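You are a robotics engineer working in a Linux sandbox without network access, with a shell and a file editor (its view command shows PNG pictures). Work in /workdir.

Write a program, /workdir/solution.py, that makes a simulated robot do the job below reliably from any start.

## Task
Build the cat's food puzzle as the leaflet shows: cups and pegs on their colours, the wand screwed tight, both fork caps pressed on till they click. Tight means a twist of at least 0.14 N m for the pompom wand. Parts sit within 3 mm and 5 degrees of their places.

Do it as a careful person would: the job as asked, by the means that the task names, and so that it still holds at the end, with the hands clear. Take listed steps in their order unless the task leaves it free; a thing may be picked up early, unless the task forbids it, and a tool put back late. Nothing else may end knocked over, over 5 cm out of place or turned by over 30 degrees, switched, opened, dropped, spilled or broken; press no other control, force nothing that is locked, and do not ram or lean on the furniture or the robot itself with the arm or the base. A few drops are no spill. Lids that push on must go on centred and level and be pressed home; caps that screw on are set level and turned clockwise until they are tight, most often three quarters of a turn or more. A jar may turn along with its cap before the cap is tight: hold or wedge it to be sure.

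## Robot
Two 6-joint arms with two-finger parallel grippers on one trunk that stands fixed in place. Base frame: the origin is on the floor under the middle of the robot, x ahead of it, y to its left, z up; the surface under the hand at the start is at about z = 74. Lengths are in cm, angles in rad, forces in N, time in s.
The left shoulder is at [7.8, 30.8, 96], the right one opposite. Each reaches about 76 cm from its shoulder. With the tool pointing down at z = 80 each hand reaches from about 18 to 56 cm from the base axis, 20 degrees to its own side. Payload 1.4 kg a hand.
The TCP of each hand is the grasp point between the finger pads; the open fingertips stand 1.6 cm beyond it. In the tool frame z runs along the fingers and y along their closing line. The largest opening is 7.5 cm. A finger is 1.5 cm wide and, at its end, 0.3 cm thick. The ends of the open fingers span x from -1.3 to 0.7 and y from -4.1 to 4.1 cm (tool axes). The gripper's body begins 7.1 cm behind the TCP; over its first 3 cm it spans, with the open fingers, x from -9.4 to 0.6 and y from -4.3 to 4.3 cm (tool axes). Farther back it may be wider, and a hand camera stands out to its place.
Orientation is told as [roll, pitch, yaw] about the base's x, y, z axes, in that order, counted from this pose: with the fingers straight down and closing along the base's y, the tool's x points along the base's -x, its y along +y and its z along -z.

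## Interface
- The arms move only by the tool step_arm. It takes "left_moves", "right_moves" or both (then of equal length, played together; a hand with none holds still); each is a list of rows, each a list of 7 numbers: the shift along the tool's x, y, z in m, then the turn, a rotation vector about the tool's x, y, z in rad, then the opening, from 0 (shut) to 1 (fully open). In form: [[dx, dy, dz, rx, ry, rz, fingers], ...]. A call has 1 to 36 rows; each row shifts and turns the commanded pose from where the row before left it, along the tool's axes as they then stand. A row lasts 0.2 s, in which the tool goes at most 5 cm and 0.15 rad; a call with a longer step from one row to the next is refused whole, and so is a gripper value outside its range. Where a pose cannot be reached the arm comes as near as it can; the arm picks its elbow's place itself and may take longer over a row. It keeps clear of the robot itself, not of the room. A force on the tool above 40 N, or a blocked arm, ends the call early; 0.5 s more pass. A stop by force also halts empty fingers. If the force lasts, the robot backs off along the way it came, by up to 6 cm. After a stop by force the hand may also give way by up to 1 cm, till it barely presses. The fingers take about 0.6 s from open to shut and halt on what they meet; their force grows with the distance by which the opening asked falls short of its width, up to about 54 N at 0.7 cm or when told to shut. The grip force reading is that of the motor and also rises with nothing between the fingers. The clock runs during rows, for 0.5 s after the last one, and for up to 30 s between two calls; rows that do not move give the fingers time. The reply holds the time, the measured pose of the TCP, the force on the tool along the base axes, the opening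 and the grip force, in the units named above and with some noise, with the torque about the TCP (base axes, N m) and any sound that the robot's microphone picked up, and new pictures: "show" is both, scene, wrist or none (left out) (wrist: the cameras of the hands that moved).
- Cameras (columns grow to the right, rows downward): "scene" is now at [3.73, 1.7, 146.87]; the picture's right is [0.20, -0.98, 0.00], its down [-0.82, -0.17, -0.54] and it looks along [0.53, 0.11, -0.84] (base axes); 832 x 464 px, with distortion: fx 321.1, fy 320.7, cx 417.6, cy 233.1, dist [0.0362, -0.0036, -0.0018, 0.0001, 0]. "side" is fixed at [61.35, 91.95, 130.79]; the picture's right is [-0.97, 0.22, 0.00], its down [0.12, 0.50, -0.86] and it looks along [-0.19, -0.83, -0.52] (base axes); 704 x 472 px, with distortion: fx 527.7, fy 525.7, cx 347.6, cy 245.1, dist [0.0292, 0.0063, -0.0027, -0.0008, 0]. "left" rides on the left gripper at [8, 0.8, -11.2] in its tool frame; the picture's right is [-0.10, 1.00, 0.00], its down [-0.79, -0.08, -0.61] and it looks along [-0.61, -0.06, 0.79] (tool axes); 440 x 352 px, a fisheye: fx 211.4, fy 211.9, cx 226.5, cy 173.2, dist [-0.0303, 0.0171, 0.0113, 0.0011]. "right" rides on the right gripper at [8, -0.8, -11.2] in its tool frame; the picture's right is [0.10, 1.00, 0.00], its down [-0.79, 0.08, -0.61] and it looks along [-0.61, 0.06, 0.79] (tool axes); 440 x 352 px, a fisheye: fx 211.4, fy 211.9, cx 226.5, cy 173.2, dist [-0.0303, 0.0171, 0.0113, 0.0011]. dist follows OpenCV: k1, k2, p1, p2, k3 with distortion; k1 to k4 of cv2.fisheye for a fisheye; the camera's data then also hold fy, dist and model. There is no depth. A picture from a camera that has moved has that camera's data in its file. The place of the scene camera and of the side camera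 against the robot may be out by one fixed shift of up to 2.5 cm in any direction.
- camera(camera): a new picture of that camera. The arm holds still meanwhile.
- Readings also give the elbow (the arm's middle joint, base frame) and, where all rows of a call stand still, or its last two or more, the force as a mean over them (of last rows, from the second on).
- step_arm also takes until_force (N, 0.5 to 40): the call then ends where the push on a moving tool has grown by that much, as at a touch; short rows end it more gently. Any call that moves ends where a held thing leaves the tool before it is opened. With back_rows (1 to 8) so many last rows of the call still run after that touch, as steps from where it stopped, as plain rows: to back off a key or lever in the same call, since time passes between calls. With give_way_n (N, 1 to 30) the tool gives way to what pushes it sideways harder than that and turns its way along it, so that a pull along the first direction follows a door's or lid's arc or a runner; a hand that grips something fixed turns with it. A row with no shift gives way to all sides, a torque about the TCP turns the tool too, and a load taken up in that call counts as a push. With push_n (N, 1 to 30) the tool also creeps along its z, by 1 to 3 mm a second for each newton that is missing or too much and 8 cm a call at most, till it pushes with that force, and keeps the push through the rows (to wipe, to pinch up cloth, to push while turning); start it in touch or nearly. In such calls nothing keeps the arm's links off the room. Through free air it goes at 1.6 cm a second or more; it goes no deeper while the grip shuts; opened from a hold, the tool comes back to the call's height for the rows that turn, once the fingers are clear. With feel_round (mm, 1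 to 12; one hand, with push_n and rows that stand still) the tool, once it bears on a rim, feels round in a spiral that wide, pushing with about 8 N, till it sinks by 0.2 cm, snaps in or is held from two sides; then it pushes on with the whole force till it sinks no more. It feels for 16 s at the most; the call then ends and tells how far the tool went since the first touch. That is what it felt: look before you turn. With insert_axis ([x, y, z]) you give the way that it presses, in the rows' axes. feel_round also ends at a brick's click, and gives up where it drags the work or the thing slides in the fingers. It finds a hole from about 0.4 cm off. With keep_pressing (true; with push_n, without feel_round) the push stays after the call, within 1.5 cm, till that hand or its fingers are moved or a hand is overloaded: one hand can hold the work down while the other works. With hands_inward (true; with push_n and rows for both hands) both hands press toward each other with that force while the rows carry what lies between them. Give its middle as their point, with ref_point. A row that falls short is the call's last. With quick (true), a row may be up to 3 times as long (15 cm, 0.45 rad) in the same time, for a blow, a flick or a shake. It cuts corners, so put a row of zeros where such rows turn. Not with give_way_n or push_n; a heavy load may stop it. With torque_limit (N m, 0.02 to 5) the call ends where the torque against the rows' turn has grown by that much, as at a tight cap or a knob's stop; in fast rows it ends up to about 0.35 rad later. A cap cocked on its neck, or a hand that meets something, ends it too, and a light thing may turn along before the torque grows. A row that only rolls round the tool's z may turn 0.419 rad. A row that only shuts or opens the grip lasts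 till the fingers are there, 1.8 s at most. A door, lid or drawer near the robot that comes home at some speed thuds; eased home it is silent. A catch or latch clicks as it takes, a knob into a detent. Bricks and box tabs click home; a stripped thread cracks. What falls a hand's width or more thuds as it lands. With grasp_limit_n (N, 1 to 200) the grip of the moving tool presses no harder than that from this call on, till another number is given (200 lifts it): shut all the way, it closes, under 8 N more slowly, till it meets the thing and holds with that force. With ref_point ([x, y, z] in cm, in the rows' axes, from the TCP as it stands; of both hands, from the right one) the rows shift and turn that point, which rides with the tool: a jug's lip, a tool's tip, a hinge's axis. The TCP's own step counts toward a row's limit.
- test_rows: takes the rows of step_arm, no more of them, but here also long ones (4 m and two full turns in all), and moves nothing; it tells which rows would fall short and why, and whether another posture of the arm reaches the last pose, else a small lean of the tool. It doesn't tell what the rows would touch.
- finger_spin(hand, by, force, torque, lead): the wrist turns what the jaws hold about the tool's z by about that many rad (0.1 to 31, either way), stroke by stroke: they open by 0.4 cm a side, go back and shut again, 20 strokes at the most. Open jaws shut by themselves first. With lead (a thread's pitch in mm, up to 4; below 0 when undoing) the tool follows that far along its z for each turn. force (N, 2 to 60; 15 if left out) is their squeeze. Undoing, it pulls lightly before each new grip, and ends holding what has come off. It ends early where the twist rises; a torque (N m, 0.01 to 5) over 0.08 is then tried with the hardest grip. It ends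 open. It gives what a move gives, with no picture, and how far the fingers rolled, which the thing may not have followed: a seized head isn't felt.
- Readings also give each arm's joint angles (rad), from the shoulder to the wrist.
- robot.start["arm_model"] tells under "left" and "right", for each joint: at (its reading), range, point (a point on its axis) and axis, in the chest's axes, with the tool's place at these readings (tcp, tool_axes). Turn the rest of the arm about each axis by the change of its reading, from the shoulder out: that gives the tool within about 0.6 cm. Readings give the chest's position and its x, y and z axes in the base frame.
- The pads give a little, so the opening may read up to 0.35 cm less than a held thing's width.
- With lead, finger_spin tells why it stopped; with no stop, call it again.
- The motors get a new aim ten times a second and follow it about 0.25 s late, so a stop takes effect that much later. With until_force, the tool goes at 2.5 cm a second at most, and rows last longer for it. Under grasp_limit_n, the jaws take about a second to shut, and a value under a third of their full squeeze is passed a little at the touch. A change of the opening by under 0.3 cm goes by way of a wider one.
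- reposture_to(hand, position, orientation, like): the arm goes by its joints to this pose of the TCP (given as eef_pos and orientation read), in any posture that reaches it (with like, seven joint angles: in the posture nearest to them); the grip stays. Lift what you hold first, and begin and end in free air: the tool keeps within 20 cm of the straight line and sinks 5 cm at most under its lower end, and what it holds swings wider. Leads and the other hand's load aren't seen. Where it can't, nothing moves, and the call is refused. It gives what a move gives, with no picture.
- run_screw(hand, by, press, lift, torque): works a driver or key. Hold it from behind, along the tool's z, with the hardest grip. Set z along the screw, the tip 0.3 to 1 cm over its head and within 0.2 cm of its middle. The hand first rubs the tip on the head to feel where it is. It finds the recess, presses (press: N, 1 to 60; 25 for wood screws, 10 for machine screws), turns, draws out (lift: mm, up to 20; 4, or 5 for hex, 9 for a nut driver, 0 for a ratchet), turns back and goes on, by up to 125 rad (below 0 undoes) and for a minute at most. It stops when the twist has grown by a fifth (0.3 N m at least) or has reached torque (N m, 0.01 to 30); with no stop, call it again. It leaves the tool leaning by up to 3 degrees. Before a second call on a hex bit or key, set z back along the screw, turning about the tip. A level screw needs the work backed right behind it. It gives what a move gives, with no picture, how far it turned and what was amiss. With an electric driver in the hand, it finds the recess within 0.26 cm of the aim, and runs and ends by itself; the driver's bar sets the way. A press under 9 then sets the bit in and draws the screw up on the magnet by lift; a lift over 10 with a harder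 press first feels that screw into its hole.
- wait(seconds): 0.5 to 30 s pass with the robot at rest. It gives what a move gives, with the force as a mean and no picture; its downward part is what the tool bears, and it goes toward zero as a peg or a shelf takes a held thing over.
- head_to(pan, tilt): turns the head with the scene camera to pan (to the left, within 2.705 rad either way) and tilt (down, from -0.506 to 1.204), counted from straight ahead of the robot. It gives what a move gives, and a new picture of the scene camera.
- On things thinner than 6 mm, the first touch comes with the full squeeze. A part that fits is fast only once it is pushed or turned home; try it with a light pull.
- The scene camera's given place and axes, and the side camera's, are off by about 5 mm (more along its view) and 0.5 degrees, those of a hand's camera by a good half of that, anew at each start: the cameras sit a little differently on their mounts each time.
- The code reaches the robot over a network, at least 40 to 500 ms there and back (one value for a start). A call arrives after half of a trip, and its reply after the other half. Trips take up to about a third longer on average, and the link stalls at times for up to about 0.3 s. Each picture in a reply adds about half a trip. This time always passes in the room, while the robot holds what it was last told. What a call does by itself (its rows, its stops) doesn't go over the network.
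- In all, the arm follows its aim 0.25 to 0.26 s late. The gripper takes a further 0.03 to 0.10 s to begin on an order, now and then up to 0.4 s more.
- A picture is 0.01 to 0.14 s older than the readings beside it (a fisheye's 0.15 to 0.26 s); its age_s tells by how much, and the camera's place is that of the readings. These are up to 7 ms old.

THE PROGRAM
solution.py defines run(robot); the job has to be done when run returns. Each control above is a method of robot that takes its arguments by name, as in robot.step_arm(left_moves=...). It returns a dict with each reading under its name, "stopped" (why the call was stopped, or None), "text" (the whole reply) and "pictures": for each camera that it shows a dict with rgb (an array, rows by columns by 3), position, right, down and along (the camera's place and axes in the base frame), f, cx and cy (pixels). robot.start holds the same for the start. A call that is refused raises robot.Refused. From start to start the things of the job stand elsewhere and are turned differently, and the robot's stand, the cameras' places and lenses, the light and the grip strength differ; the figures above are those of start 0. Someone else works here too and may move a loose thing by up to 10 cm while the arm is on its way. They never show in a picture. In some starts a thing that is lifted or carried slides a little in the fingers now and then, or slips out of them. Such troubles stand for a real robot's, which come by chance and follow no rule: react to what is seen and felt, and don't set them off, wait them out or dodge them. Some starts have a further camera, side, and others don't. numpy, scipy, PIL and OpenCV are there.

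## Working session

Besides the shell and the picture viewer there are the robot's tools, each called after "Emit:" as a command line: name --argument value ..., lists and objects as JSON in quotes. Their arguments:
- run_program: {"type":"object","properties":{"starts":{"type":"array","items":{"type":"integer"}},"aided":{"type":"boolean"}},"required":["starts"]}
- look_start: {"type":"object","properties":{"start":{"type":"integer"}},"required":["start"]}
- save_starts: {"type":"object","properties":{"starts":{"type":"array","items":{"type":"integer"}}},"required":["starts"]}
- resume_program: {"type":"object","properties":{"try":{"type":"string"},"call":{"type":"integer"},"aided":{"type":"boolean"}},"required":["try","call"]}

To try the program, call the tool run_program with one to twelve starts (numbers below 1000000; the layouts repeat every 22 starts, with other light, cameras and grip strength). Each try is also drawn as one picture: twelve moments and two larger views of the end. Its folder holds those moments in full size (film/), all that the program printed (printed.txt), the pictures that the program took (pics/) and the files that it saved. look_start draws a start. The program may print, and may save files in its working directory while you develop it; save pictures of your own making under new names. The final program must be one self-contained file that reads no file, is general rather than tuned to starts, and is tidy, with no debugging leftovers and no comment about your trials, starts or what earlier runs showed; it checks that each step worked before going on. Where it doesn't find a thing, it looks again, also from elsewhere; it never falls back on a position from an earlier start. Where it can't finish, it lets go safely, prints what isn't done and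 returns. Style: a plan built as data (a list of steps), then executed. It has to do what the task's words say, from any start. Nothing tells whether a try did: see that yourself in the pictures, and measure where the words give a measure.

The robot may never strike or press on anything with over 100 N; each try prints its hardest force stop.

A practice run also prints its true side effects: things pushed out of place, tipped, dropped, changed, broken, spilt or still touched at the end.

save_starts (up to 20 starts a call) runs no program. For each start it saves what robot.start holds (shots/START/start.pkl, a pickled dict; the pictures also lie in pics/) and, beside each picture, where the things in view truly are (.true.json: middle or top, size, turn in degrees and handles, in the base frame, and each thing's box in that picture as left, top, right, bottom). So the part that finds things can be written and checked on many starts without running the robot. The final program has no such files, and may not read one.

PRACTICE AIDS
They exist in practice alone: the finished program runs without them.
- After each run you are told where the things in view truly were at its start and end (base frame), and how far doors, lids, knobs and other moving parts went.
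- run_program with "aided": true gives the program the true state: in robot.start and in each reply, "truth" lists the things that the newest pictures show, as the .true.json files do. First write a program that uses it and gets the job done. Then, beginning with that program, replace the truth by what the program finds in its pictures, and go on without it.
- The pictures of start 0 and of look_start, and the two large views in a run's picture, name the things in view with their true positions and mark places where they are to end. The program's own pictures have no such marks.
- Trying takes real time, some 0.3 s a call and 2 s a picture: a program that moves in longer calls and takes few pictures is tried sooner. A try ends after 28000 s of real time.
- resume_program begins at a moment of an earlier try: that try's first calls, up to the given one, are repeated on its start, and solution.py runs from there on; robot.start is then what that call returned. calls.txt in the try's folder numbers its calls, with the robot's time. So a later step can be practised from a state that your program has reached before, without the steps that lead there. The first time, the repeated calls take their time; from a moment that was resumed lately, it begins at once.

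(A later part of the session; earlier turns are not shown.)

```bash
cd /workdir; d=$(ls -d runs/*_start9 | tail -1); ls $d; cut -c1-190 $d/say.txt
```

```text
begin.pkl
calls.txt
film
film.png
hover0.pkl
hover1.pkl
hover2.pkl
hover3.pkl
hover4.pkl
o_0a.jpg
o_0b.jpg
o_0c.jpg
o_0d.jpg
o_0e.jpg
o_1a.jpg
o_1b.jpg
o_1c.jpg
o_1d.jpg
o_1e.jpg
o_2a.jpg
o_2b.jpg
o_2c.jpg
o_2d.jpg
o_2e.jpg
o_3a.jpg
o_3b.jpg
o_3c.jpg
o_3d.jpg
o_3e.jpg
o_4a.jpg
o_4b.jpg
o_4c.jpg
o_4d.jpg
o_4e.jpg
pics
printed.txt
say.txt
solution.py
begun 24 155.13406801223755 True /workdir/runs/008_start9
PICK tall peg right tilt 10 [ 51.24 -16.05  79.7 ] room 5.4
  #26 pre t159 told-aim [0.2 0.1 0.2]deg [-0.2 1.4 1.2]mm F [0.1, 0.6, 1.0] Tq [-0.03, 0.02, 0.02] w 3.04 0.1 
   part [ 0.96 49.  ] [0.0 0.0 -0.0]deg [-0.2 -0.1 0.0]mm err [-0.4 0.1 -0.2]deg [-0.6 -2.5 -45.5]mm [(249, 307), (119, 122)]
  #27 pre t161 told-aim [0.3 -0.1 0.2]deg [-0.0 2.0 1.4]mm F [0.1, 0.0, 0.6] Tq [0.0, -0.02, 0.0] w 3.04 0.1 
   part [ 0.7 50. ] [0.0 0.0 -0.0]deg [0.4 0.3 0.0]mm err [-0.1 0.3 -0.1]deg [-0.1 -0.9 -0.1]mm [(124, 190), (93, 105)]
  #28 shut t164 told-aim [-0.1 -0.1 0.2]deg [-0.1 1.4 0.8]mm F [0.5, 1.4, 0.9] Tq [0.0, 0.01, -0.02] w 1.53 25.8 
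   held [ 0.91 29.  ] [0.7 -1.5 0.0]deg [1.4 1.0 0.0]mm score 0.81 [(124, 192), (97, 105)]
  #29 up t166 told-aim [-0.2 0.1 0.2]deg [-0.5 1.2 -2.0]mm F [1.1, 0.1, -0.4] Tq [-0.01, 0.02, -0.05] w 1.52 25.8 
   held [ 0.92 34.  ] [0.1 0.0 -0.0]deg [-0.1 -0.1 -0.4]mm score 0.81 [(220, 278), (118, 119)]
PLACE cost 0.1 [40.26 -2.74 80.55] room 8.1
  #30 hover t171 told-aim [0.1 0.0 0.2]deg [-0.8 0.6 1.6]mm F [1.0, 0.6, 0.6] Tq [-0.03, 0.02, 0.01] w 1.52 25.8 
   held [ 0.97 32.  ] [0.1 -0.2 0.0]deg [0.6 0.1 -0.0]mm score 0.83 [(422, 489), (81, 100)]
   err [-0.0 0.2 -0.3]deg [-0.5 0.1 -17.2]mm
  #31 hover t173 told-aim [0.2 -0.3 0.5]deg [-0.8 0.4 0.8]mm F [-0.4, -0.1, 1.1] Tq [0.0, -0.01, 0.03] w 1.52 25.7 
   held [ 0.82 27.  ] [0.1 -0.3 0.0]deg [0.5 0.1 -0.1]mm score 0.72 [(371, 437), (80, 98)]
   err [-0.2 0.5 -0.3]deg [-0.8 0.2 1.0]mm
  #32 hover t174 told-aim [-0.1 0.0 0.4]deg [0.0 0.9 0.8]mm F [-1.9, -0.7, -0.4] Tq [-0.02, -0.02, -0.01] w 1.52 26.0 
   held [ 0.82 27.  ] [0.0 0.1 0.0]deg [-0.1 0.0 -0.1]mm score 0.72 [(376, 439), (83, 99)]
   err [0.3 -0.4 0.0]deg [-0.5 0.0 0.2]mm
  #33 down t176 told-aim [-0.0 -0.1 0.5]deg [0.1 1.7 1.4]mm F [-0.2, -0.1, 0.6] Tq [0.04, 0.03, 0.01] w 1.52 25.6 
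     z 1.05
  #34 down t178 told-aim [-0.0 -0.1 0.4]deg [0.3 1.4 1.4]mm F [-0.3, 0.0, -0.3] Tq [-0.01, -0.05, 0.02] w 1.52 25.6 
     z 0.55
  #35 down t179 told-aim [-0.1 -0.0 0.4]deg [0.6 1.6 0.9]mm F [-0.1, -0.1, 1.8] Tq [0.02, -0.02, -0.01] w 1.52 25.7 
     z -0.01
  #36 down t180 told-aim [-0.1 -0.0 0.3]deg [0.6 1.0 5.1]mm F [1.5, 1.1, 9.2] Tq [-0.01, -0.02, 0.01] w 1.52 25.8 
     z -0.09
  #37 down t182 told-aim [-0.1 -0.1 0.3]deg [0.5 0.7 9.0]mm F [0.8, 0.8, 14.9] Tq [0.01, -0.04, -0.01] w 1.52 25.5 
     z -0.21
   held [ 0.79 22.  ] [-0.0 0.1 -0.0]deg [-0.1 0.0 -0.0]mm score 0.74 [(342, 402), (71, 87)]
   off seat [-0.2 0.3 -0.1]deg [1.0 0.7 -1.5]mm | by reading [-0.1 0.4 -0.2]deg [0.4 0.9 -2.0]mm
  #39 ease t185 told-aim [0.1 -0.1 0.1]deg [0.2 0.4 1.9]mm F [-0.1, -1.5, 1.4] Tq [0.04, 0.03, 0.01] w 1.52 25.9 
  #40 open t186 told-aim [0.1 -0.2 0.2]deg [0.3 0.6 1.5]mm F [-0.6, -0.4, 0.7] Tq [0.02, -0.03, -0.02] w 2.96 0.1 
   final [ 0.81 38.  ] [-0.2 0.5 0.0]deg [0.2 0.2 -2.9]mm
PICK fork right tilt 44 [ 40.3  -27.11  80.  ] room 7.4
  #43 pre t201 told-aim [-0.2 0.1 -0.0]deg [0.9 0.4 2.1]mm F [-0.9, -0.2, 0.4] Tq [-0.02, 0.01, -0.01] w 5.01 0.0 
   part [ 0.67 41.  ] [0.0 0.0 0.0]deg [-0.6 -0.1 0.0]mm err [0.5 -0.5 -0.0]deg [-1.2 0.5 -45.3]mm [(101, 203), (84, 106)]
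  #44 pre t203 told-aim [-0.4 -0.0 0.0]deg [0.9 0.1 0.8]mm F [0.2, 0.5, 0.3] Tq [0.0, -0.01, 0.0] w 5.01 0.0 
   part [0.16 5.  ] [0.0 0.0 0.0]deg [0.4 -0.1 0.0]mm err [0.2 -0.1 -0.1]deg [0.4 -0.2 2.3]mm [(9, 58), (86, 112)]
  #45 pre t205 told-aim [-0.3 0.3 -0.1]deg [0.4 0.3 -0.1]mm F [0.0, 0.2, -0.7] Tq [0.03, -0.01, -0.01] w 5.01 0.1 
   part [0.2 6. ] [0.0 0.0 0.0]deg [0.2 -0.1 0.0]mm err [-0.1 -0.4 0.0]deg [0.7 -0.5 1.1]mm [(13, 59), (83, 109)]
  #46 shut t208 told-aim [-0.1 0.0 0.3]deg [1.2 0.6 0.9]mm F [-0.3, -0.3, -0.1] Tq [-0.01, -0.01, 0.0] w 3.57 20.4 
   held [ 0.45 10.  ] [-0.1 -0.0 0.0]deg [0.1 -0.2 -1.9]mm score 0.36 [(14, 80), (82, 109)]
  #47 up t210 told-aim [-0.1 0.2 0.4]deg [0.4 1.5 -0.3]mm F [0.3, 0.1, -0.6] Tq [0.01, -0.06, 0.01] w 3.57 20.6 
   held [ 0.78 39.  ] [-0.6 -0.0 0.1]deg [-0.1 -1.3 -1.4]mm score 0.66 [(61, 141), (82, 102)]
PLACE cost 0.6 [58.94 -3.65 81.02] room 4.8
  #50 hover t228 told-aim [-0.0 0.2 0.4]deg [0.0 1.3 0.1]mm F [0.6, 0.1, 0.7] Tq [0.01, -0.01, 0.0] w 3.57 21.2 
   held [ 0.54 50.  ] [-0.2 -0.4 0.1]deg [0.8 -0.2 0.0]mm score 0.57 [(186, 186), (49, 54)]
   err [0.2 0.1 -0.5]deg [-0.6 -1.1 -17.2]mm
  #51 hover t230 told-aim [-0.4 0.4 0.6]deg [-0.6 2.1 0.2]mm F [-0.4, -0.2, -0.1] Tq [0.02, 0.0, 0.03] w 3.57 20.4 
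   held [ 0.6 56. ] [-0.1 -0.2 0.0]deg [0.6 -0.2 0.1]mm score 0.59 [(170, 170), (49, 61)]
   err [0.5 0.1 -0.2]deg [0.0 -0.2 -0.5]mm
  #52 down t232 told-aim [-0.3 0.4 0.5]deg [-0.3 1.9 1.0]mm F [-0.5, -0.6, -0.2] Tq [-0.02, 0.03, 0.02] w 3.57 21.2 
     z 1.09
  #53 down t234 told-aim [-0.3 -0.2 0.3]deg [0.6 1.6 5.2]mm F [0.2, 0.9, 5.2] Tq [0.0, 0.13, -0.01] w 3.56 21.3 
     z 1.00
  #54 down t235 told-aim [-0.3 -1.1 -0.1]deg [2.3 0.5 8.6]mm F [-2.9, -2.0, 7.2] Tq [-0.06, 0.16, -0.04] w 3.56 20.3 
     z 0.82
  #55 down t236 told-aim [-0.3 -2.1 -0.4]deg [5.9 0.0 12.8]mm F [-1.5, -1.0, 7.2] Tq [0.01, 0.11, 0.03] w 3.56 21.1 
     z 0.73
  #56 down t238 told-aim [-0.2 -2.4 -0.5]deg [7.4 0.5 12.2]mm F [0.2, -0.1, 5.3] Tq [-0.01, 0.03, -0.01] w 3.57 20.7 
     z 0.16
   held [ 0.41 26.  ] [-0.2 0.1 0.1]deg [-0.3 -0.4 0.2]mm score 0.39 [(158, 165), (28, 48)]
   off seat [-0.7 -3.0 -0.8]deg [12.5 -3.2 3.0]mm | by reading [-0.6 -2.8 -0.7]deg [10.9 -1.9 1.8]mm
  #58 ease t241 told-aim [-0.1 -0.3 -0.1]deg [0.5 -0.3 1.5]mm F [-1.2, -2.8, -0.6] Tq [-0.05, -0.06, -0.08] w 3.57 21.0 
  #59 open t243 told-aim [0.0 -0.1 0.0]deg [0.4 1.5 2.7]mm F [-1.8, -0.1, 0.3] Tq [0.02, -0.02, 0.01] w 4.96 0.0 
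   final [ 0.63 63.  ] [-0.6 0.3 0.2]deg [0.1 -0.1 -1.9]mm
PICK fence right tilt 30 [ 42.91 -14.26  77.7 ] room 14.3
  #61 pre t253 told-aim [-0.2 -0.1 0.1]deg [0.9 0.7 2.7]mm F [-1.0, 0.6, 1.3] Tq [0.01, 0.0, -0.01] w 1.99 0.0 
   part [ 0.74 39.  ] [0.0 0.0 -0.2]deg [0.2 0.0 0.0]mm err [-0.0 0.1 -0.5]deg [-1.8 -2.2 -40.3]mm [(164, 268), (150, 150)]
  #62 pre t255 told-aim [-0.1 -0.4 0.5]deg [1.0 1.1 1.7]mm F [0.4, 1.1, -0.8] Tq [0.0, 0.01, 0.01] w 1.99 0.0 
   part [ 0.6 25. ] [0.0 0.0 -0.0]deg [0.1 -0.2 0.0]mm err [0.1 0.1 -0.4]deg [0.1 0.0 1.8]mm [(67, 157), (107, 114)]
  #63 pre t257 told-aim [0.1 0.0 0.4]deg [0.9 0.8 0.9]mm F [-1.0, 0.1, 0.5] Tq [0.01, -0.06, -0.01] w 1.99 0.0 
   part [ 0.68 28.  ] [0.0 0.0 0.2]deg [0.2 0.2 0.0]mm err [-0.2 -0.4 0.3]deg [0.0 0.4 0.9]mm [(59, 155), (117, 119)]
  #64 shut t259 told-aim [0.1 0.0 0.1]deg [0.7 0.9 0.9]mm F [-0.3, -0.1, 0.2] Tq [0.01, 0.01, -0.01] w 0.54 27.0 
   held [ 1. 13.] [0.1 0.6 -0.1]deg [-0.3 0.2 0.4]mm score 0.74 [(66, 161), (125, 127)]
  #65 up t262 told-aim [-0.0 0.3 0.1]deg [0.1 0.7 -0.7]mm F [-0.9, -0.3, -0.5] Tq [-0.04, -0.03, 0.06] w 0.54 26.8 
   held [ 0.92 44.  ] [-0.1 0.2 0.0]deg [-0.4 0.1 0.1]mm score 0.79 [(141, 248), (153, 154)]
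PLACE cost 1.4 [41.28 10.42 78.37] room 6.9
  #67 hover t272 told-aim [-0.2 -0.1 -0.0]deg [0.3 0.6 2.1]mm F [-1.1, 0.5, 0.9] Tq [-0.01, -0.03, -0.03] w 0.54 26.7 
   held [ 0.75 36.  ] [0.0 0.0 0.2]deg [0.1 0.2 0.1]mm score 0.64 [(396, 467), (0, 0)]
   err [0.5 0.1 0.0]deg [-2.4 2.2 -17.1]mm
  #68 hover t274 told-aim [-0.2 -0.2 0.1]deg [0.5 0.3 2.5]mm F [-0.7, -1.4, 0.8] Tq [-0.01, 0.04, -0.01] w 0.54 27.1 
   held [ 0.38 18.  ] [0.0 -0.1 0.0]deg [0.0 0.1 0.0]mm score 0.35 [(366, 462), (0, 0)]
   err [0.1 0.1 -0.0]deg [-0.9 0.7 -0.1]mm
  #69 hover t276 told-aim [-0.3 -0.3 0.1]deg [0.0 -0.3 1.1]mm F [0.2, 0.9, 0.4] Tq [-0.01, 0.03, -0.03] w 0.54 26.9 
   held [ 0.43 20.  ] [0.0 -0.1 -0.0]deg [0.1 -0.1 -0.2]mm score 0.40 [(361, 457), (0, 0)]
   err [0.0 0.2 -0.0]deg [0.2 0.8 1.8]mm
  #70 hover t277 told-aim [0.0 -0.1 0.1]deg [1.3 1.0 2.1]mm F [-0.6, -0.7, -0.1] Tq [0.01, 0.01, 0.0] w 0.54 27.1 
   held [ 0.45 21.  ] [-0.0 -0.1 -0.0]deg [0.1 -0.0 0.0]mm score 0.41 [(359, 453), (0, 0)]
   err [-0.3 0.0 -0.1]deg [-0.5 -2.1 -1.0]mm
  #71 hover t279 told-aim [0.4 -0.2 0.3]deg [1.7 1.2 1.2]mm F [0.9, 0.1, -0.4] Tq [-0.04, 0.0, 0.03] w 0.54 26.9 
   held [ 0.45 21.  ] [-0.1 -0.0 -0.0]deg [0.0 -0.0 0.0]mm score 0.39 [(366, 458), (0, 0)]
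   err [-0.4 0.1 -0.2]deg [0.1 -1.1 1.3]mm
  #72 down t281 told-aim [0.3 -0.2 0.3]deg [0.5 1.0 3.0]mm F [0.4, 0.1, 0.4] Tq [-0.03, 0.0, 0.01] w 0.54 27.4 
     z 1.28
  #73 down t282 told-aim [0.2 -0.2 0.3]deg [0.4 1.4 2.0]mm F [1.0, 0.0, 0.4] Tq [-0.02, -0.01, 0.05] w 0.54 27.1 
     z 0.68
  #74 down t283 told-aim [0.2 -0.3 0.3]deg [0.4 1.4 2.5]mm F [-0.6, -1.5, 1.0] Tq [-0.07, 0.01, 0.03] w 0.54 27.0 
     z 0.23
  #75 down t285 told-aim [0.2 -0.2 0.3]deg [0.2 1.9 6.4]mm F [1.4, -2.2, 6.9] Tq [-0.3, 0.08, 0.01] w 0.54 27.1 
     z 0.11
  #76 down t286 told-aim [0.4 -0.2 0.2]deg [0.0 2.0 9.5]mm F [-0.2, -3.8, 14.3] Tq [-0.16, 0.11, 0.0] w 0.54 27.5 
     z -0.09
   held [ 0.93 13.  ] [-0.0 0.1 0.0]deg [-0.1 -0.0 -0.0]mm score 0.73 [(315, 448), (0, 0)]
   off seat [0.5 -0.1 -0.2]deg [0.6 0.8 -0.4]mm | by reading [0.6 -0.0 0.2]deg [-2.2 3.2 -0.8]mm
  #78 ease t290 told-aim [-0.4 0.1 0.1]deg [0.2 0.5 2.7]mm F [-0.8, -2.8, 1.3] Tq [0.03, 0.03, 0.0] w 0.54 27.5 
  #79 open t291 told-aim [-0.0 -0.0 -0.1]deg [0.3 1.5 2.2]mm F [1.1, -0.8, 1.2] Tq [-0.04, 0.0, -0.01] w 2.02 0.0 
   final [ 0.81 39.  ] [0.1 0.4 0.5]deg [-0.2 0.1 -0.2]mm
PICK cup left tilt 0 [43.83 29.56 77.2 ] room 10.6
  #83 pre t313 told-aim [-0.2 -0.1 -0.0]deg [-0.3 -0.6 0.5]mm F [-1.2, 0.7, 1.2] Tq [0.02, 0.03, 0.01] w 5.3 0.1 
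   part [ 0.38 23.  ] [0.0 0.0 0.0]deg [-0.9 5.4 0.0]mm err [0.2 0.1 0.0]deg [-0.9 6.2 -31.3]mm [(200, 243), (9, 9)]
  #84 pre t315 told-aim [-0.0 -0.1 0.2]deg [0.1 -2.6 0.9]mm F [0.2, 0.3, 0.4] Tq [-0.04, -0.01, -0.03] w 5.3 0.1 
   part [ 0.85 47.  ] [0.0 0.0 0.0]deg [1.0 2.3 0.0]mm err [-0.1 -0.0 -0.2]deg [1.1 4.7 -0.4]mm [(133, 190), (1, 1)]
  #85 pre t317 told-aim [0.1 -0.1 0.1]deg [0.8 -1.1 -0.1]mm F [-0.7, 0.4, -0.3] Tq [0.01, -0.05, 0.06] w 5.3 0.0 
   part [ 0.93 57.  ] [0.0 0.0 -0.0]deg [0.2 0.6 0.0]mm err [-0.2 0.1 0.1]deg [-0.5 -1.3 1.0]mm [(123, 181), (0, 0)]
  #86 shut t319 told-aim [0.1 -0.0 0.1]deg [-0.4 -0.8 -0.6]mm F [-0.1, 0.2, -0.6] Tq [-0.01, 0.02, -0.01] w 4.04 25.7 
   held [ 1. 40.] [-0.0 0.1 0.0]deg [0.8 -0.0 1.5]mm score 0.87 [(124, 184), (0, 0)]
  #87 up t322 told-aim [0.1 -0.1 0.1]deg [0.4 -0.6 -1.8]mm F [0.5, 0.3, -1.5] Tq [-0.03, -0.03, 0.01] w 4.04 25.9 
   held [ 1. 40.] [-0.0 0.2 0.0]deg [-0.0 -0.0 -0.0]mm score 0.88 [(191, 243), (7, 7)]
PLACE cost 2.0 [48.16 10.68 78.15] room 5.4
  #89 hover t332 told-aim [-0.1 -0.2 -0.4]deg [-0.3 -0.0 -0.4]mm F [0.4, -0.1, 0.3] Tq [0.02, 0.03, 0.01] w 4.04 25.5 
   held [ 0.78 31.  ] [0.2 -0.1 0.0]deg [0.1 0.3 -0.3]mm score 0.70 [(308, 310), (0, 0)]
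   err [-0.0 0.0 0.3]deg [0.2 -0.1 -14.8]mm
  #90 hover t333 told-aim [-0.1 -0.3 -0.4]deg [0.4 -0.6 1.1]mm F [-0.5, -0.1, 0.3] Tq [0.07, 0.02, -0.04] w 4.04 26.0 
   held [ 0.7 28. ] [0.1 -0.0 -0.0]deg [0.0 0.1 -0.1]mm score 0.61 [(275, 277), (0, 0)]
   err [-0.1 0.1 0.0]deg [-0.9 0.7 -1.6]mm
  #91 hover t335 told-aim [0.1 -0.1 -0.3]deg [-0.6 -0.2 -0.9]mm F [1.4, 1.0, -0.2] Tq [0.03, 0.03, 0.01] w 4.04 25.5 
   held [ 0.78 32.  ] [-0.3 0.3 0.0]deg [-0.6 -0.6 0.5]mm score 0.74 [(265, 267), (0, 0)]
   err [0.1 -0.5 0.0]deg [2.0 0.5 1.8]mm
  #92 hover t337 told-aim [0.0 0.0 -0.4]deg [-0.3 -0.7 -0.4]mm F [0.7, 0.6, -1.5] Tq [-0.03, 0.0, 0.01] w 4.04 26.2 
   held [ 0.65 26.  ] [0.1 -0.1 -0.0]deg [0.2 0.2 0.0]mm score 0.59 [(269, 269), (0, 0)]
   err [0.0 -0.1 0.0]deg [-0.2 0.6 -0.2]mm
  #93 hover t338 told-aim [-0.0 0.2 -0.3]deg [-0.4 -0.2 -0.6]mm F [0.2, -0.1, -0.3] Tq [-0.03, 0.01, -0.01] w 4.04 26.4 
   held [ 0.48 19.  ] [-0.1 0.1 -0.0]deg [-0.1 -0.1 0.1]mm score 0.46 [(270, 272), (0, 0)]
   err [0.1 -0.2 0.0]deg [0.6 0.5 0.4]mm
  #94 down t340 told-aim [-0.2 -0.0 -0.3]deg [0.5 -0.6 2.4]mm F [-0.9, 0.3, 2.7] Tq [0.01, -0.06, -0.04] w 4.04 25.5 
     z 1.31
  #95 down t341 told-aim [-0.3 0.1 -0.3]deg [-0.2 -0.9 5.6]mm F [-1.2, 0.8, 7.2] Tq [0.0, -0.17, 0.01] w 4.04 25.9 
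     z 1.13
  #96 down t343 told-aim [-1.0 0.7 -0.4]deg [-2.6 -2.2 8.3]mm F [-1.9, 0.7, 7.4] Tq [0.08, 0.01, -0.01] w 4.05 26.0 
     z 0.89
  #97 down t344 told-aim [-0.8 0.9 -0.4]deg [-3.2 -2.1 5.6]mm F [-0.6, 0.1, 5.3] Tq [-0.02, 0.11, 0.01] w 4.05 24.8 
     z 0.12
  #98 down t346 told-aim [-1.0 0.8 -0.4]deg [-3.1 -2.2 8.3]mm F [-0.1, 1.2, 10.7] Tq [-0.07, 0.07, 0.0] w 4.02 23.8 
     z -0.11
   held [ 1. 15.] [0.3 -0.3 0.0]deg [0.8 0.8 0.8]mm score 0.77 [(237, 239), (0, 0)]
   off seat [-1.0 0.5 -0.0]deg [-2.1 -2.0 1.4]mm | by reading [-0.8 0.6 -0.1]deg [-2.4 -0.7 -0.2]mm
  #100 ease t349 told-aim [-0.3 0.1 0.0]deg [0.4 -0.6 1.6]mm F [-0.5, 0.3, 1.9] Tq [-0.04, 0.0, 0.03] w 4.02 23.8 
  #101 open t350 told-aim [-0.2 0.1 0.1]deg [0.3 -0.8 1.1]mm F [-1.1, -0.2, -0.3] Tq [-0.01, -0.02, 0.02] w 5.29 0.0 
   final [ 0.67 26.  ] [-0.2 -0.1 -0.0]deg [-0.0 -0.1 -2.4]mm
PICK lid left tilt 10 [52.14 38.71 76.95] room 6.2
  #104 pre t362 told-aim [0.1 -0.3 0.0]deg [0.8 -0.1 0.8]mm F [-0.1, 0.1, 0.2] Tq [-0.03, -0.03, 0.01] w 3.1 0.1 
   part [ 0.96 43.  ] [0.0 0.0 0.0]deg [-3.3 8.5 0.0]mm err [-0.1 0.3 -0.1]deg [-4.2 8.2 -31.2]mm [(65, 114), (0, 0)]
  #105 pre t364 told-aim [0.2 0.0 0.2]deg [1.3 -0.3 0.4]mm F [0.5, -0.4, 0.4] Tq [-0.02, 0.03, 0.0] w 3.1 0.0 
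   part [ 0.7 26. ] [0.0 0.0 0.0]deg [-0.7 1.2 0.0]mm err [-0.1 -0.3 -0.3]deg [-1.0 0.3 0.7]mm [(42, 59), (0, 0)]
  #106 pre t366 told-aim [-0.0 0.1 0.1]deg [0.1 -0.5 -1.4]mm F [1.6, 0.4, 0.3] Tq [0.0, 0.01, 0.01] w 3.1 0.1 
   part [ 0.65 20.  ] [0.0 0.0 0.0]deg [0.1 0.4 0.0]mm err [0.2 -0.1 0.0]deg [1.6 0.2 2.2]mm [(48, 68), (0, 0)]
  #107 shut t369 told-aim [0.2 -0.4 0.1]deg [1.4 -0.2 -0.5]mm F [1.0, 0.5, 3.1] Tq [0.03, 0.04, 0.01] w 1.36 22.1 
   held [ 0.85 28.  ] [-0.0 -0.0 0.0]deg [-1.8 -0.1 -1.8]mm score 0.77 [(47, 66), (0, 0)]
  #108 up t371 told-aim [0.0 -0.2 0.1]deg [0.2 -0.3 -2.6]mm F [0.2, 0.3, -0.6] Tq [0.0, -0.02, 0.01] w 1.36 22.2 
   held [ 0.88 30.  ] [0.0 -0.5 0.0]deg [-0.1 -0.0 -0.0]mm score 0.80 [(72, 113), (0, 0)]
PLACE cost 0.3 [48.17 10.73 80.36] room 6.0
  #109 hover t377 told-aim [-0.1 0.0 -0.3]deg [-0.8 -0.9 0.3]mm F [-0.5, -0.3, 0.1] Tq [0.0, 0.01, 0.0] w 1.36 22.0 
   held [ 0.85 29.  ] [-0.1 -0.1 0.0]deg [0.1 -0.0 -0.2]mm score 0.73 [(342, 344), (96, 96)]
   err [0.1 0.2 0.3]deg [1.0 2.5 -17.2]mm
  #110 hover t379 told-aim [-0.2 -0.0 -0.1]deg [-1.0 -0.2 0.1]mm F [-0.6, 1.0, -0.9] Tq [0.03, 0.02, 0.01] w 1.36 22.3 
   held [ 0.85 29.  ] [-0.1 -0.2 0.0]deg [0.0 -0.1 -0.2]mm score 0.71 [(318, 320), (93, 93)]
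   err [0.2 0.3 -0.0]deg [0.4 0.5 0.3]mm
  #111 hover t381 told-aim [-0.1 -0.3 -0.2]deg [-0.5 -0.9 -0.9]mm F [-0.8, 0.1, 0.0] Tq [-0.01, 0.0, 0.02] w 1.36 22.1 
   held [ 0.85 29.  ] [-0.0 -0.2 -0.0]deg [0.1 -0.1 -0.2]mm score 0.70 [(317, 319), (89, 90)]
   err [-0.1 0.5 -0.0]deg [-1.0 0.1 1.0]mm
  #112 hover t382 told-aim [0.1 -0.5 -0.0]deg [0.5 -0.3 -1.3]mm F [-0.1, -0.5, 1.0] Tq [-0.02, -0.01, -0.01] w 1.36 22.1 
   held [ 0.85 29.  ] [-0.1 -0.2 -0.0]deg [0.1 -0.1 -0.1]mm score 0.71 [(318, 319), (89, 92)]
   err [-0.1 0.3 -0.1]deg [-0.8 -0.1 0.6]mm
  #113 hover t384 told-aim [0.2 -0.5 0.0]deg [0.6 -0.2 -0.9]mm F [-0.3, -0.6, -0.5] Tq [-0.01, 0.0, -0.01] w 1.36 21.8 
   held [ 0.86 30.  ] [-0.1 -0.2 -0.0]deg [0.1 -0.1 -0.1]mm score 0.72 [(314, 315), (86, 87)]
   err [-0.0 0.2 -0.0]deg [-0.3 -0.1 -0.2]mm
  #114 down t386 told-aim [0.2 -0.4 0.0]deg [-0.3 0.3 -0.1]mm F [0.5, 0.7, 0.0] Tq [-0.03, 0.01, 0.01] w 1.36 22.3 
     z 0.65
  #115 down t387 told-aim [0.3 -0.3 0.0]deg [-0.1 0.4 -0.2]mm F [-0.3, -0.2, 0.0] Tq [0.0, 0.01, 0.02] w 1.36 22.3 
     z 0.14
  #116 down t389 told-aim [0.2 -0.5 0.0]deg [0.6 -0.0 1.8]mm F [1.3, -0.3, 4.0] Tq [-0.04, -0.08, 0.0] w 1.36 22.2 
     z -0.16
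  #117 down t390 told-aim [0.1 -0.6 0.1]deg [0.3 0.2 5.6]mm F [1.2, 0.1, 10.1] Tq [-0.08, -0.12, 0.05] w 1.36 22.2 
     z -0.28
  #118 down t392 told-aim [0.2 -0.5 0.1]deg [-0.0 0.6 9.3]mm F [-0.9, -0.4, 15.8] Tq [-0.07, -0.1, -0.02] w 1.36 21.9 
     z -0.42
   held [ 0.67 22.  ] [-0.1 -0.1 -0.0]deg [0.2 -0.1 0.1]mm score 0.57 [(282, 287), (76, 83)]
   off seat [-0.2 -0.5 0.2]deg [0.7 0.3 -2.0]mm | by reading [-0.1 -0.3 0.3]deg [0.4 2.6 -3.9]mm
  #120 ease t395 told-aim [-0.1 -0.3 -0.0]deg [0.7 0.1 1.8]mm F [-1.2, 0.4, 4.4] Tq [-0.02, -0.02, -0.06] w 1.36 21.7 
  #121 open t397 told-aim [-0.1 -0.3 -0.0]deg [0.8 -0.2 2.4]mm F [0.4, 0.0, 0.0] Tq [0.0, -0.05, -0.02] w 3.09 0.2 
   final [ 0.72 33.  ] [-0.9 -0.2 -0.0]deg [0.4 0.5 -0.8]mm
```

```bash
cd /workdir && ls -la . src dev && wc -l src/*.py dev/*.py
```

```text
.:
total 112
drwxr-xr-x  9 agent agent  4096 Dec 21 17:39 .
drwxr-xr-x 22 root  root   4096 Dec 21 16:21 ..
drwxr-xr-x  2 agent agent  4096 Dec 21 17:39 dev
-rwxr-xr-x  1 agent agent   427 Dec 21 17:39 mk.sh
drwxr-xr-x  2 agent agent  4096 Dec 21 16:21 pics
drwxr-xr-x 20 agent agent  4096 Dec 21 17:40 runs
drwxr-xr-x 28 agent agent  4096 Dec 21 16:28 shots
-rw-r--r--  1 agent agent 64811 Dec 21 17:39 solution.py
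drwxr-xr-x  2 agent agent  4096 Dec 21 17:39 src
drwxr-xr-x  3 agent agent  4096 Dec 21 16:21 start0
-rw-r--r--  1 agent agent   232 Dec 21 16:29 truth.py
drwxr-xr-x  2 agent agent  4096 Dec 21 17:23 v

dev:
total 257996
drwxr-xr-x 2 agent agent      4096 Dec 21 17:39 .
drwxr-xr-x 9 agent agent      4096 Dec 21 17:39 ..
-rw-r--r-- 1 agent agent    134807 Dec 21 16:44 armfit.pkl
-rw-r--r-- 1 agent agent       598 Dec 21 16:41 armfit.py
-rw-r--r-- 1 agent agent      1620 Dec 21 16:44 armfit2.py
-rw-r--r-- 1 agent agent       948 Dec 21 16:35 ba.py
-rw-r--r-- 1 agent agent  49560513 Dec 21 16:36 ba0.pkl
-rw-r--r-- 1 agent agent      1781 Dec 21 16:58 ba2.py
-rw-r--r-- 1 agent agent      9792 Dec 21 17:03 ba3.pkl
-rw-r--r-- 1 agent agent      3644 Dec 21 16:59 ba3.py
-rw-r--r-- 1 agent agent       155 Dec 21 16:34 base.py
-rw-r--r-- 1 agent agent      1516 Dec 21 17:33 base2.py
-rw-r--r-- 1 agent agent      7116 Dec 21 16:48 boardfit.py
-rw-r--r-- 1 agent agent      2546 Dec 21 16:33 cam.py
-rw-r--r-- 1 agent agent       567 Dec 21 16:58 conv.py
-rw-r--r-- 1 agent agent      2753 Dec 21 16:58 dims.py
-rw-r--r-- 1 agent agent      1159 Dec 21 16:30 e1.py
-rw-r--r-- 1 agent agent      1276 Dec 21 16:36 e2.py
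-rw-r--r-- 1 agent agent      1692 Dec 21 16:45 e3.py
-rw-r--r-- 1 agent agent       889 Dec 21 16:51 e4.py
-rw-r--r-- 1 agent agent      1846 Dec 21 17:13 e5.py
-rw-r--r-- 1 agent agent      1492 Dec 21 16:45 explore_lib.py
-rw-r--r-- 1 agent agent      2623 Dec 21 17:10 ff.py
-rw-r--r-- 1 agent agent      2746 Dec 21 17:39 hook.py
-rw-r--r-- 1 agent agent      1843 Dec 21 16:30 kin.py
-rw-r--r-- 1 agent agent      4082 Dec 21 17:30 lay0.pkl
-rw-r--r-- 1 agent agent      4082 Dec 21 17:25 lay1.pkl
-rw-r--r-- 1 agent agent      4082 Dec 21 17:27 lay10.pkl
-rw-r--r-- 1 agent agent      4082 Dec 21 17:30 lay11.pkl
-rw-r--r-- 1 agent agent      4082 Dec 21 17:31 lay12.pkl
-rw-r--r-- 1 agent agent      4082 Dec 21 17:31 lay13.pkl
-rw-r--r-- 1 agent agent      4082 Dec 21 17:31 lay14.pkl
-rw-r--r-- 1 agent agent      4082 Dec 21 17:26 lay15.pkl
-rw-r--r-- 1 agent agent      4082 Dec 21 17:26 lay16.pkl
-rw-r--r-- 1 agent agent      4082 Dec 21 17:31 lay17.pkl
-rw-r--r-- 1 agent agent      4082 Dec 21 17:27 lay18.pkl
-rw-r--r-- 1 agent agent      4082 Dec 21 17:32 lay19.pkl
-rw-r--r-- 1 agent agent      4082 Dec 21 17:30 lay2.pkl
-rw-r--r-- 1 agent agent      4082 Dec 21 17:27 lay20.pkl
-rw-r--r-- 1 agent agent      4082 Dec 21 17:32 lay21.pkl
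-rw-r--r-- 1 agent agent      4082 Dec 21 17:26 lay3.pkl
-rw-r--r-- 1 agent agent      4082 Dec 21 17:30 lay4.pkl
-rw-r--r-- 1 agent agent      4082 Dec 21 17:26 lay5.pkl
-rw-r--r-- 1 agent agent      4082 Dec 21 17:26 lay6.pkl
-rw-r--r-- 1 agent agent      4082 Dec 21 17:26 lay7.pkl
-rw-r--r-- 1 agent agent      4082 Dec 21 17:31 lay8.pkl
-rw-r--r-- 1 agent agent      4082 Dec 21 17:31 lay9.pkl
-rw-r--r-- 1 agent agent       618 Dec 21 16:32 mont.py
-rw-r--r-- 1 agent agent      2428 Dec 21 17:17 t1.py
-rw-r--r-- 1 agent agent      2038 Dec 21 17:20 t2.py
-rw-r--r-- 1 agent agent      1531 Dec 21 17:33 t3.py
-rw-r--r-- 1 agent agent       749 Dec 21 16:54 tri.py
-rw-r--r-- 1 agent agent  60417386 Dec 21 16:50 v3.pkl
-rw-r--r-- 1 agent agent 130104573 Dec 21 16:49 v5.pkl
-rw-r--r-- 1 agent agent  23740164 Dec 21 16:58 vv.pkl
-rw-r--r-- 1 agent agent      1250 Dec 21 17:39 x1.py
-rw-r--r-- 1 agent agent      3305 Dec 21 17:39 x_lib.py

src:
total 80
drwxr-xr-x 2 agent agent  4096 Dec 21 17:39 .
drwxr-xr-x 9 agent agent  4096 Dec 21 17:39 ..
-rw-r--r-- 1 agent agent  4969 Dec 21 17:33 a_geometry.py
-rw-r--r-- 1 agent agent  9175 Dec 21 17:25 b_shapes.py
-rw-r--r-- 1 agent agent 11869 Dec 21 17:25 c_vision.py
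-rw-r--r-- 1 agent agent  4980 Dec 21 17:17 d_world.py
-rw-r--r-- 1 agent agent  6188 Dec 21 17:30 e_find.py
-rw-r--r-- 1 agent agent 10500 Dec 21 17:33 f_plan.py
-rw-r--r-- 1 agent agent  6651 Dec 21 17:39 g_arm.py
-rw-r--r-- 1 agent agent  3178 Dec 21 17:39 h_cell.py
   170 src/a_geometry.py
   192 src/b_shapes.py
   230 src/c_vision.py
   112 src/d_world.py
   115 src/e_find.py
   216 src/f_plan.py
   130 src/g_arm.py
    67 src/h_cell.py
    11 dev/armfit.py
    27 dev/armfit2.py
    19 dev/ba.py
    24 dev/ba2.py
    52 dev/ba3.py
     3 dev/base.py
    22 dev/base2.py
   115 dev/boardfit.py
    43 dev/cam.py
     9 dev/conv.py
    36 dev/dims.py
    14 dev/e1.py
    25 dev/e2.py
    23 dev/e3.py
    17 dev/e4.py
    31 dev/e5.py
    27 dev/explore_lib.py
    44 dev/ff.py
    33 dev/hook.py
    42 dev/kin.py
    13 dev/mont.py
    35 dev/t1.py
    32 dev/t2.py
    23 dev/t3.py
    12 dev/tri.py
    16 dev/x1.py
    39 dev/x_lib.py
  2019 total
```

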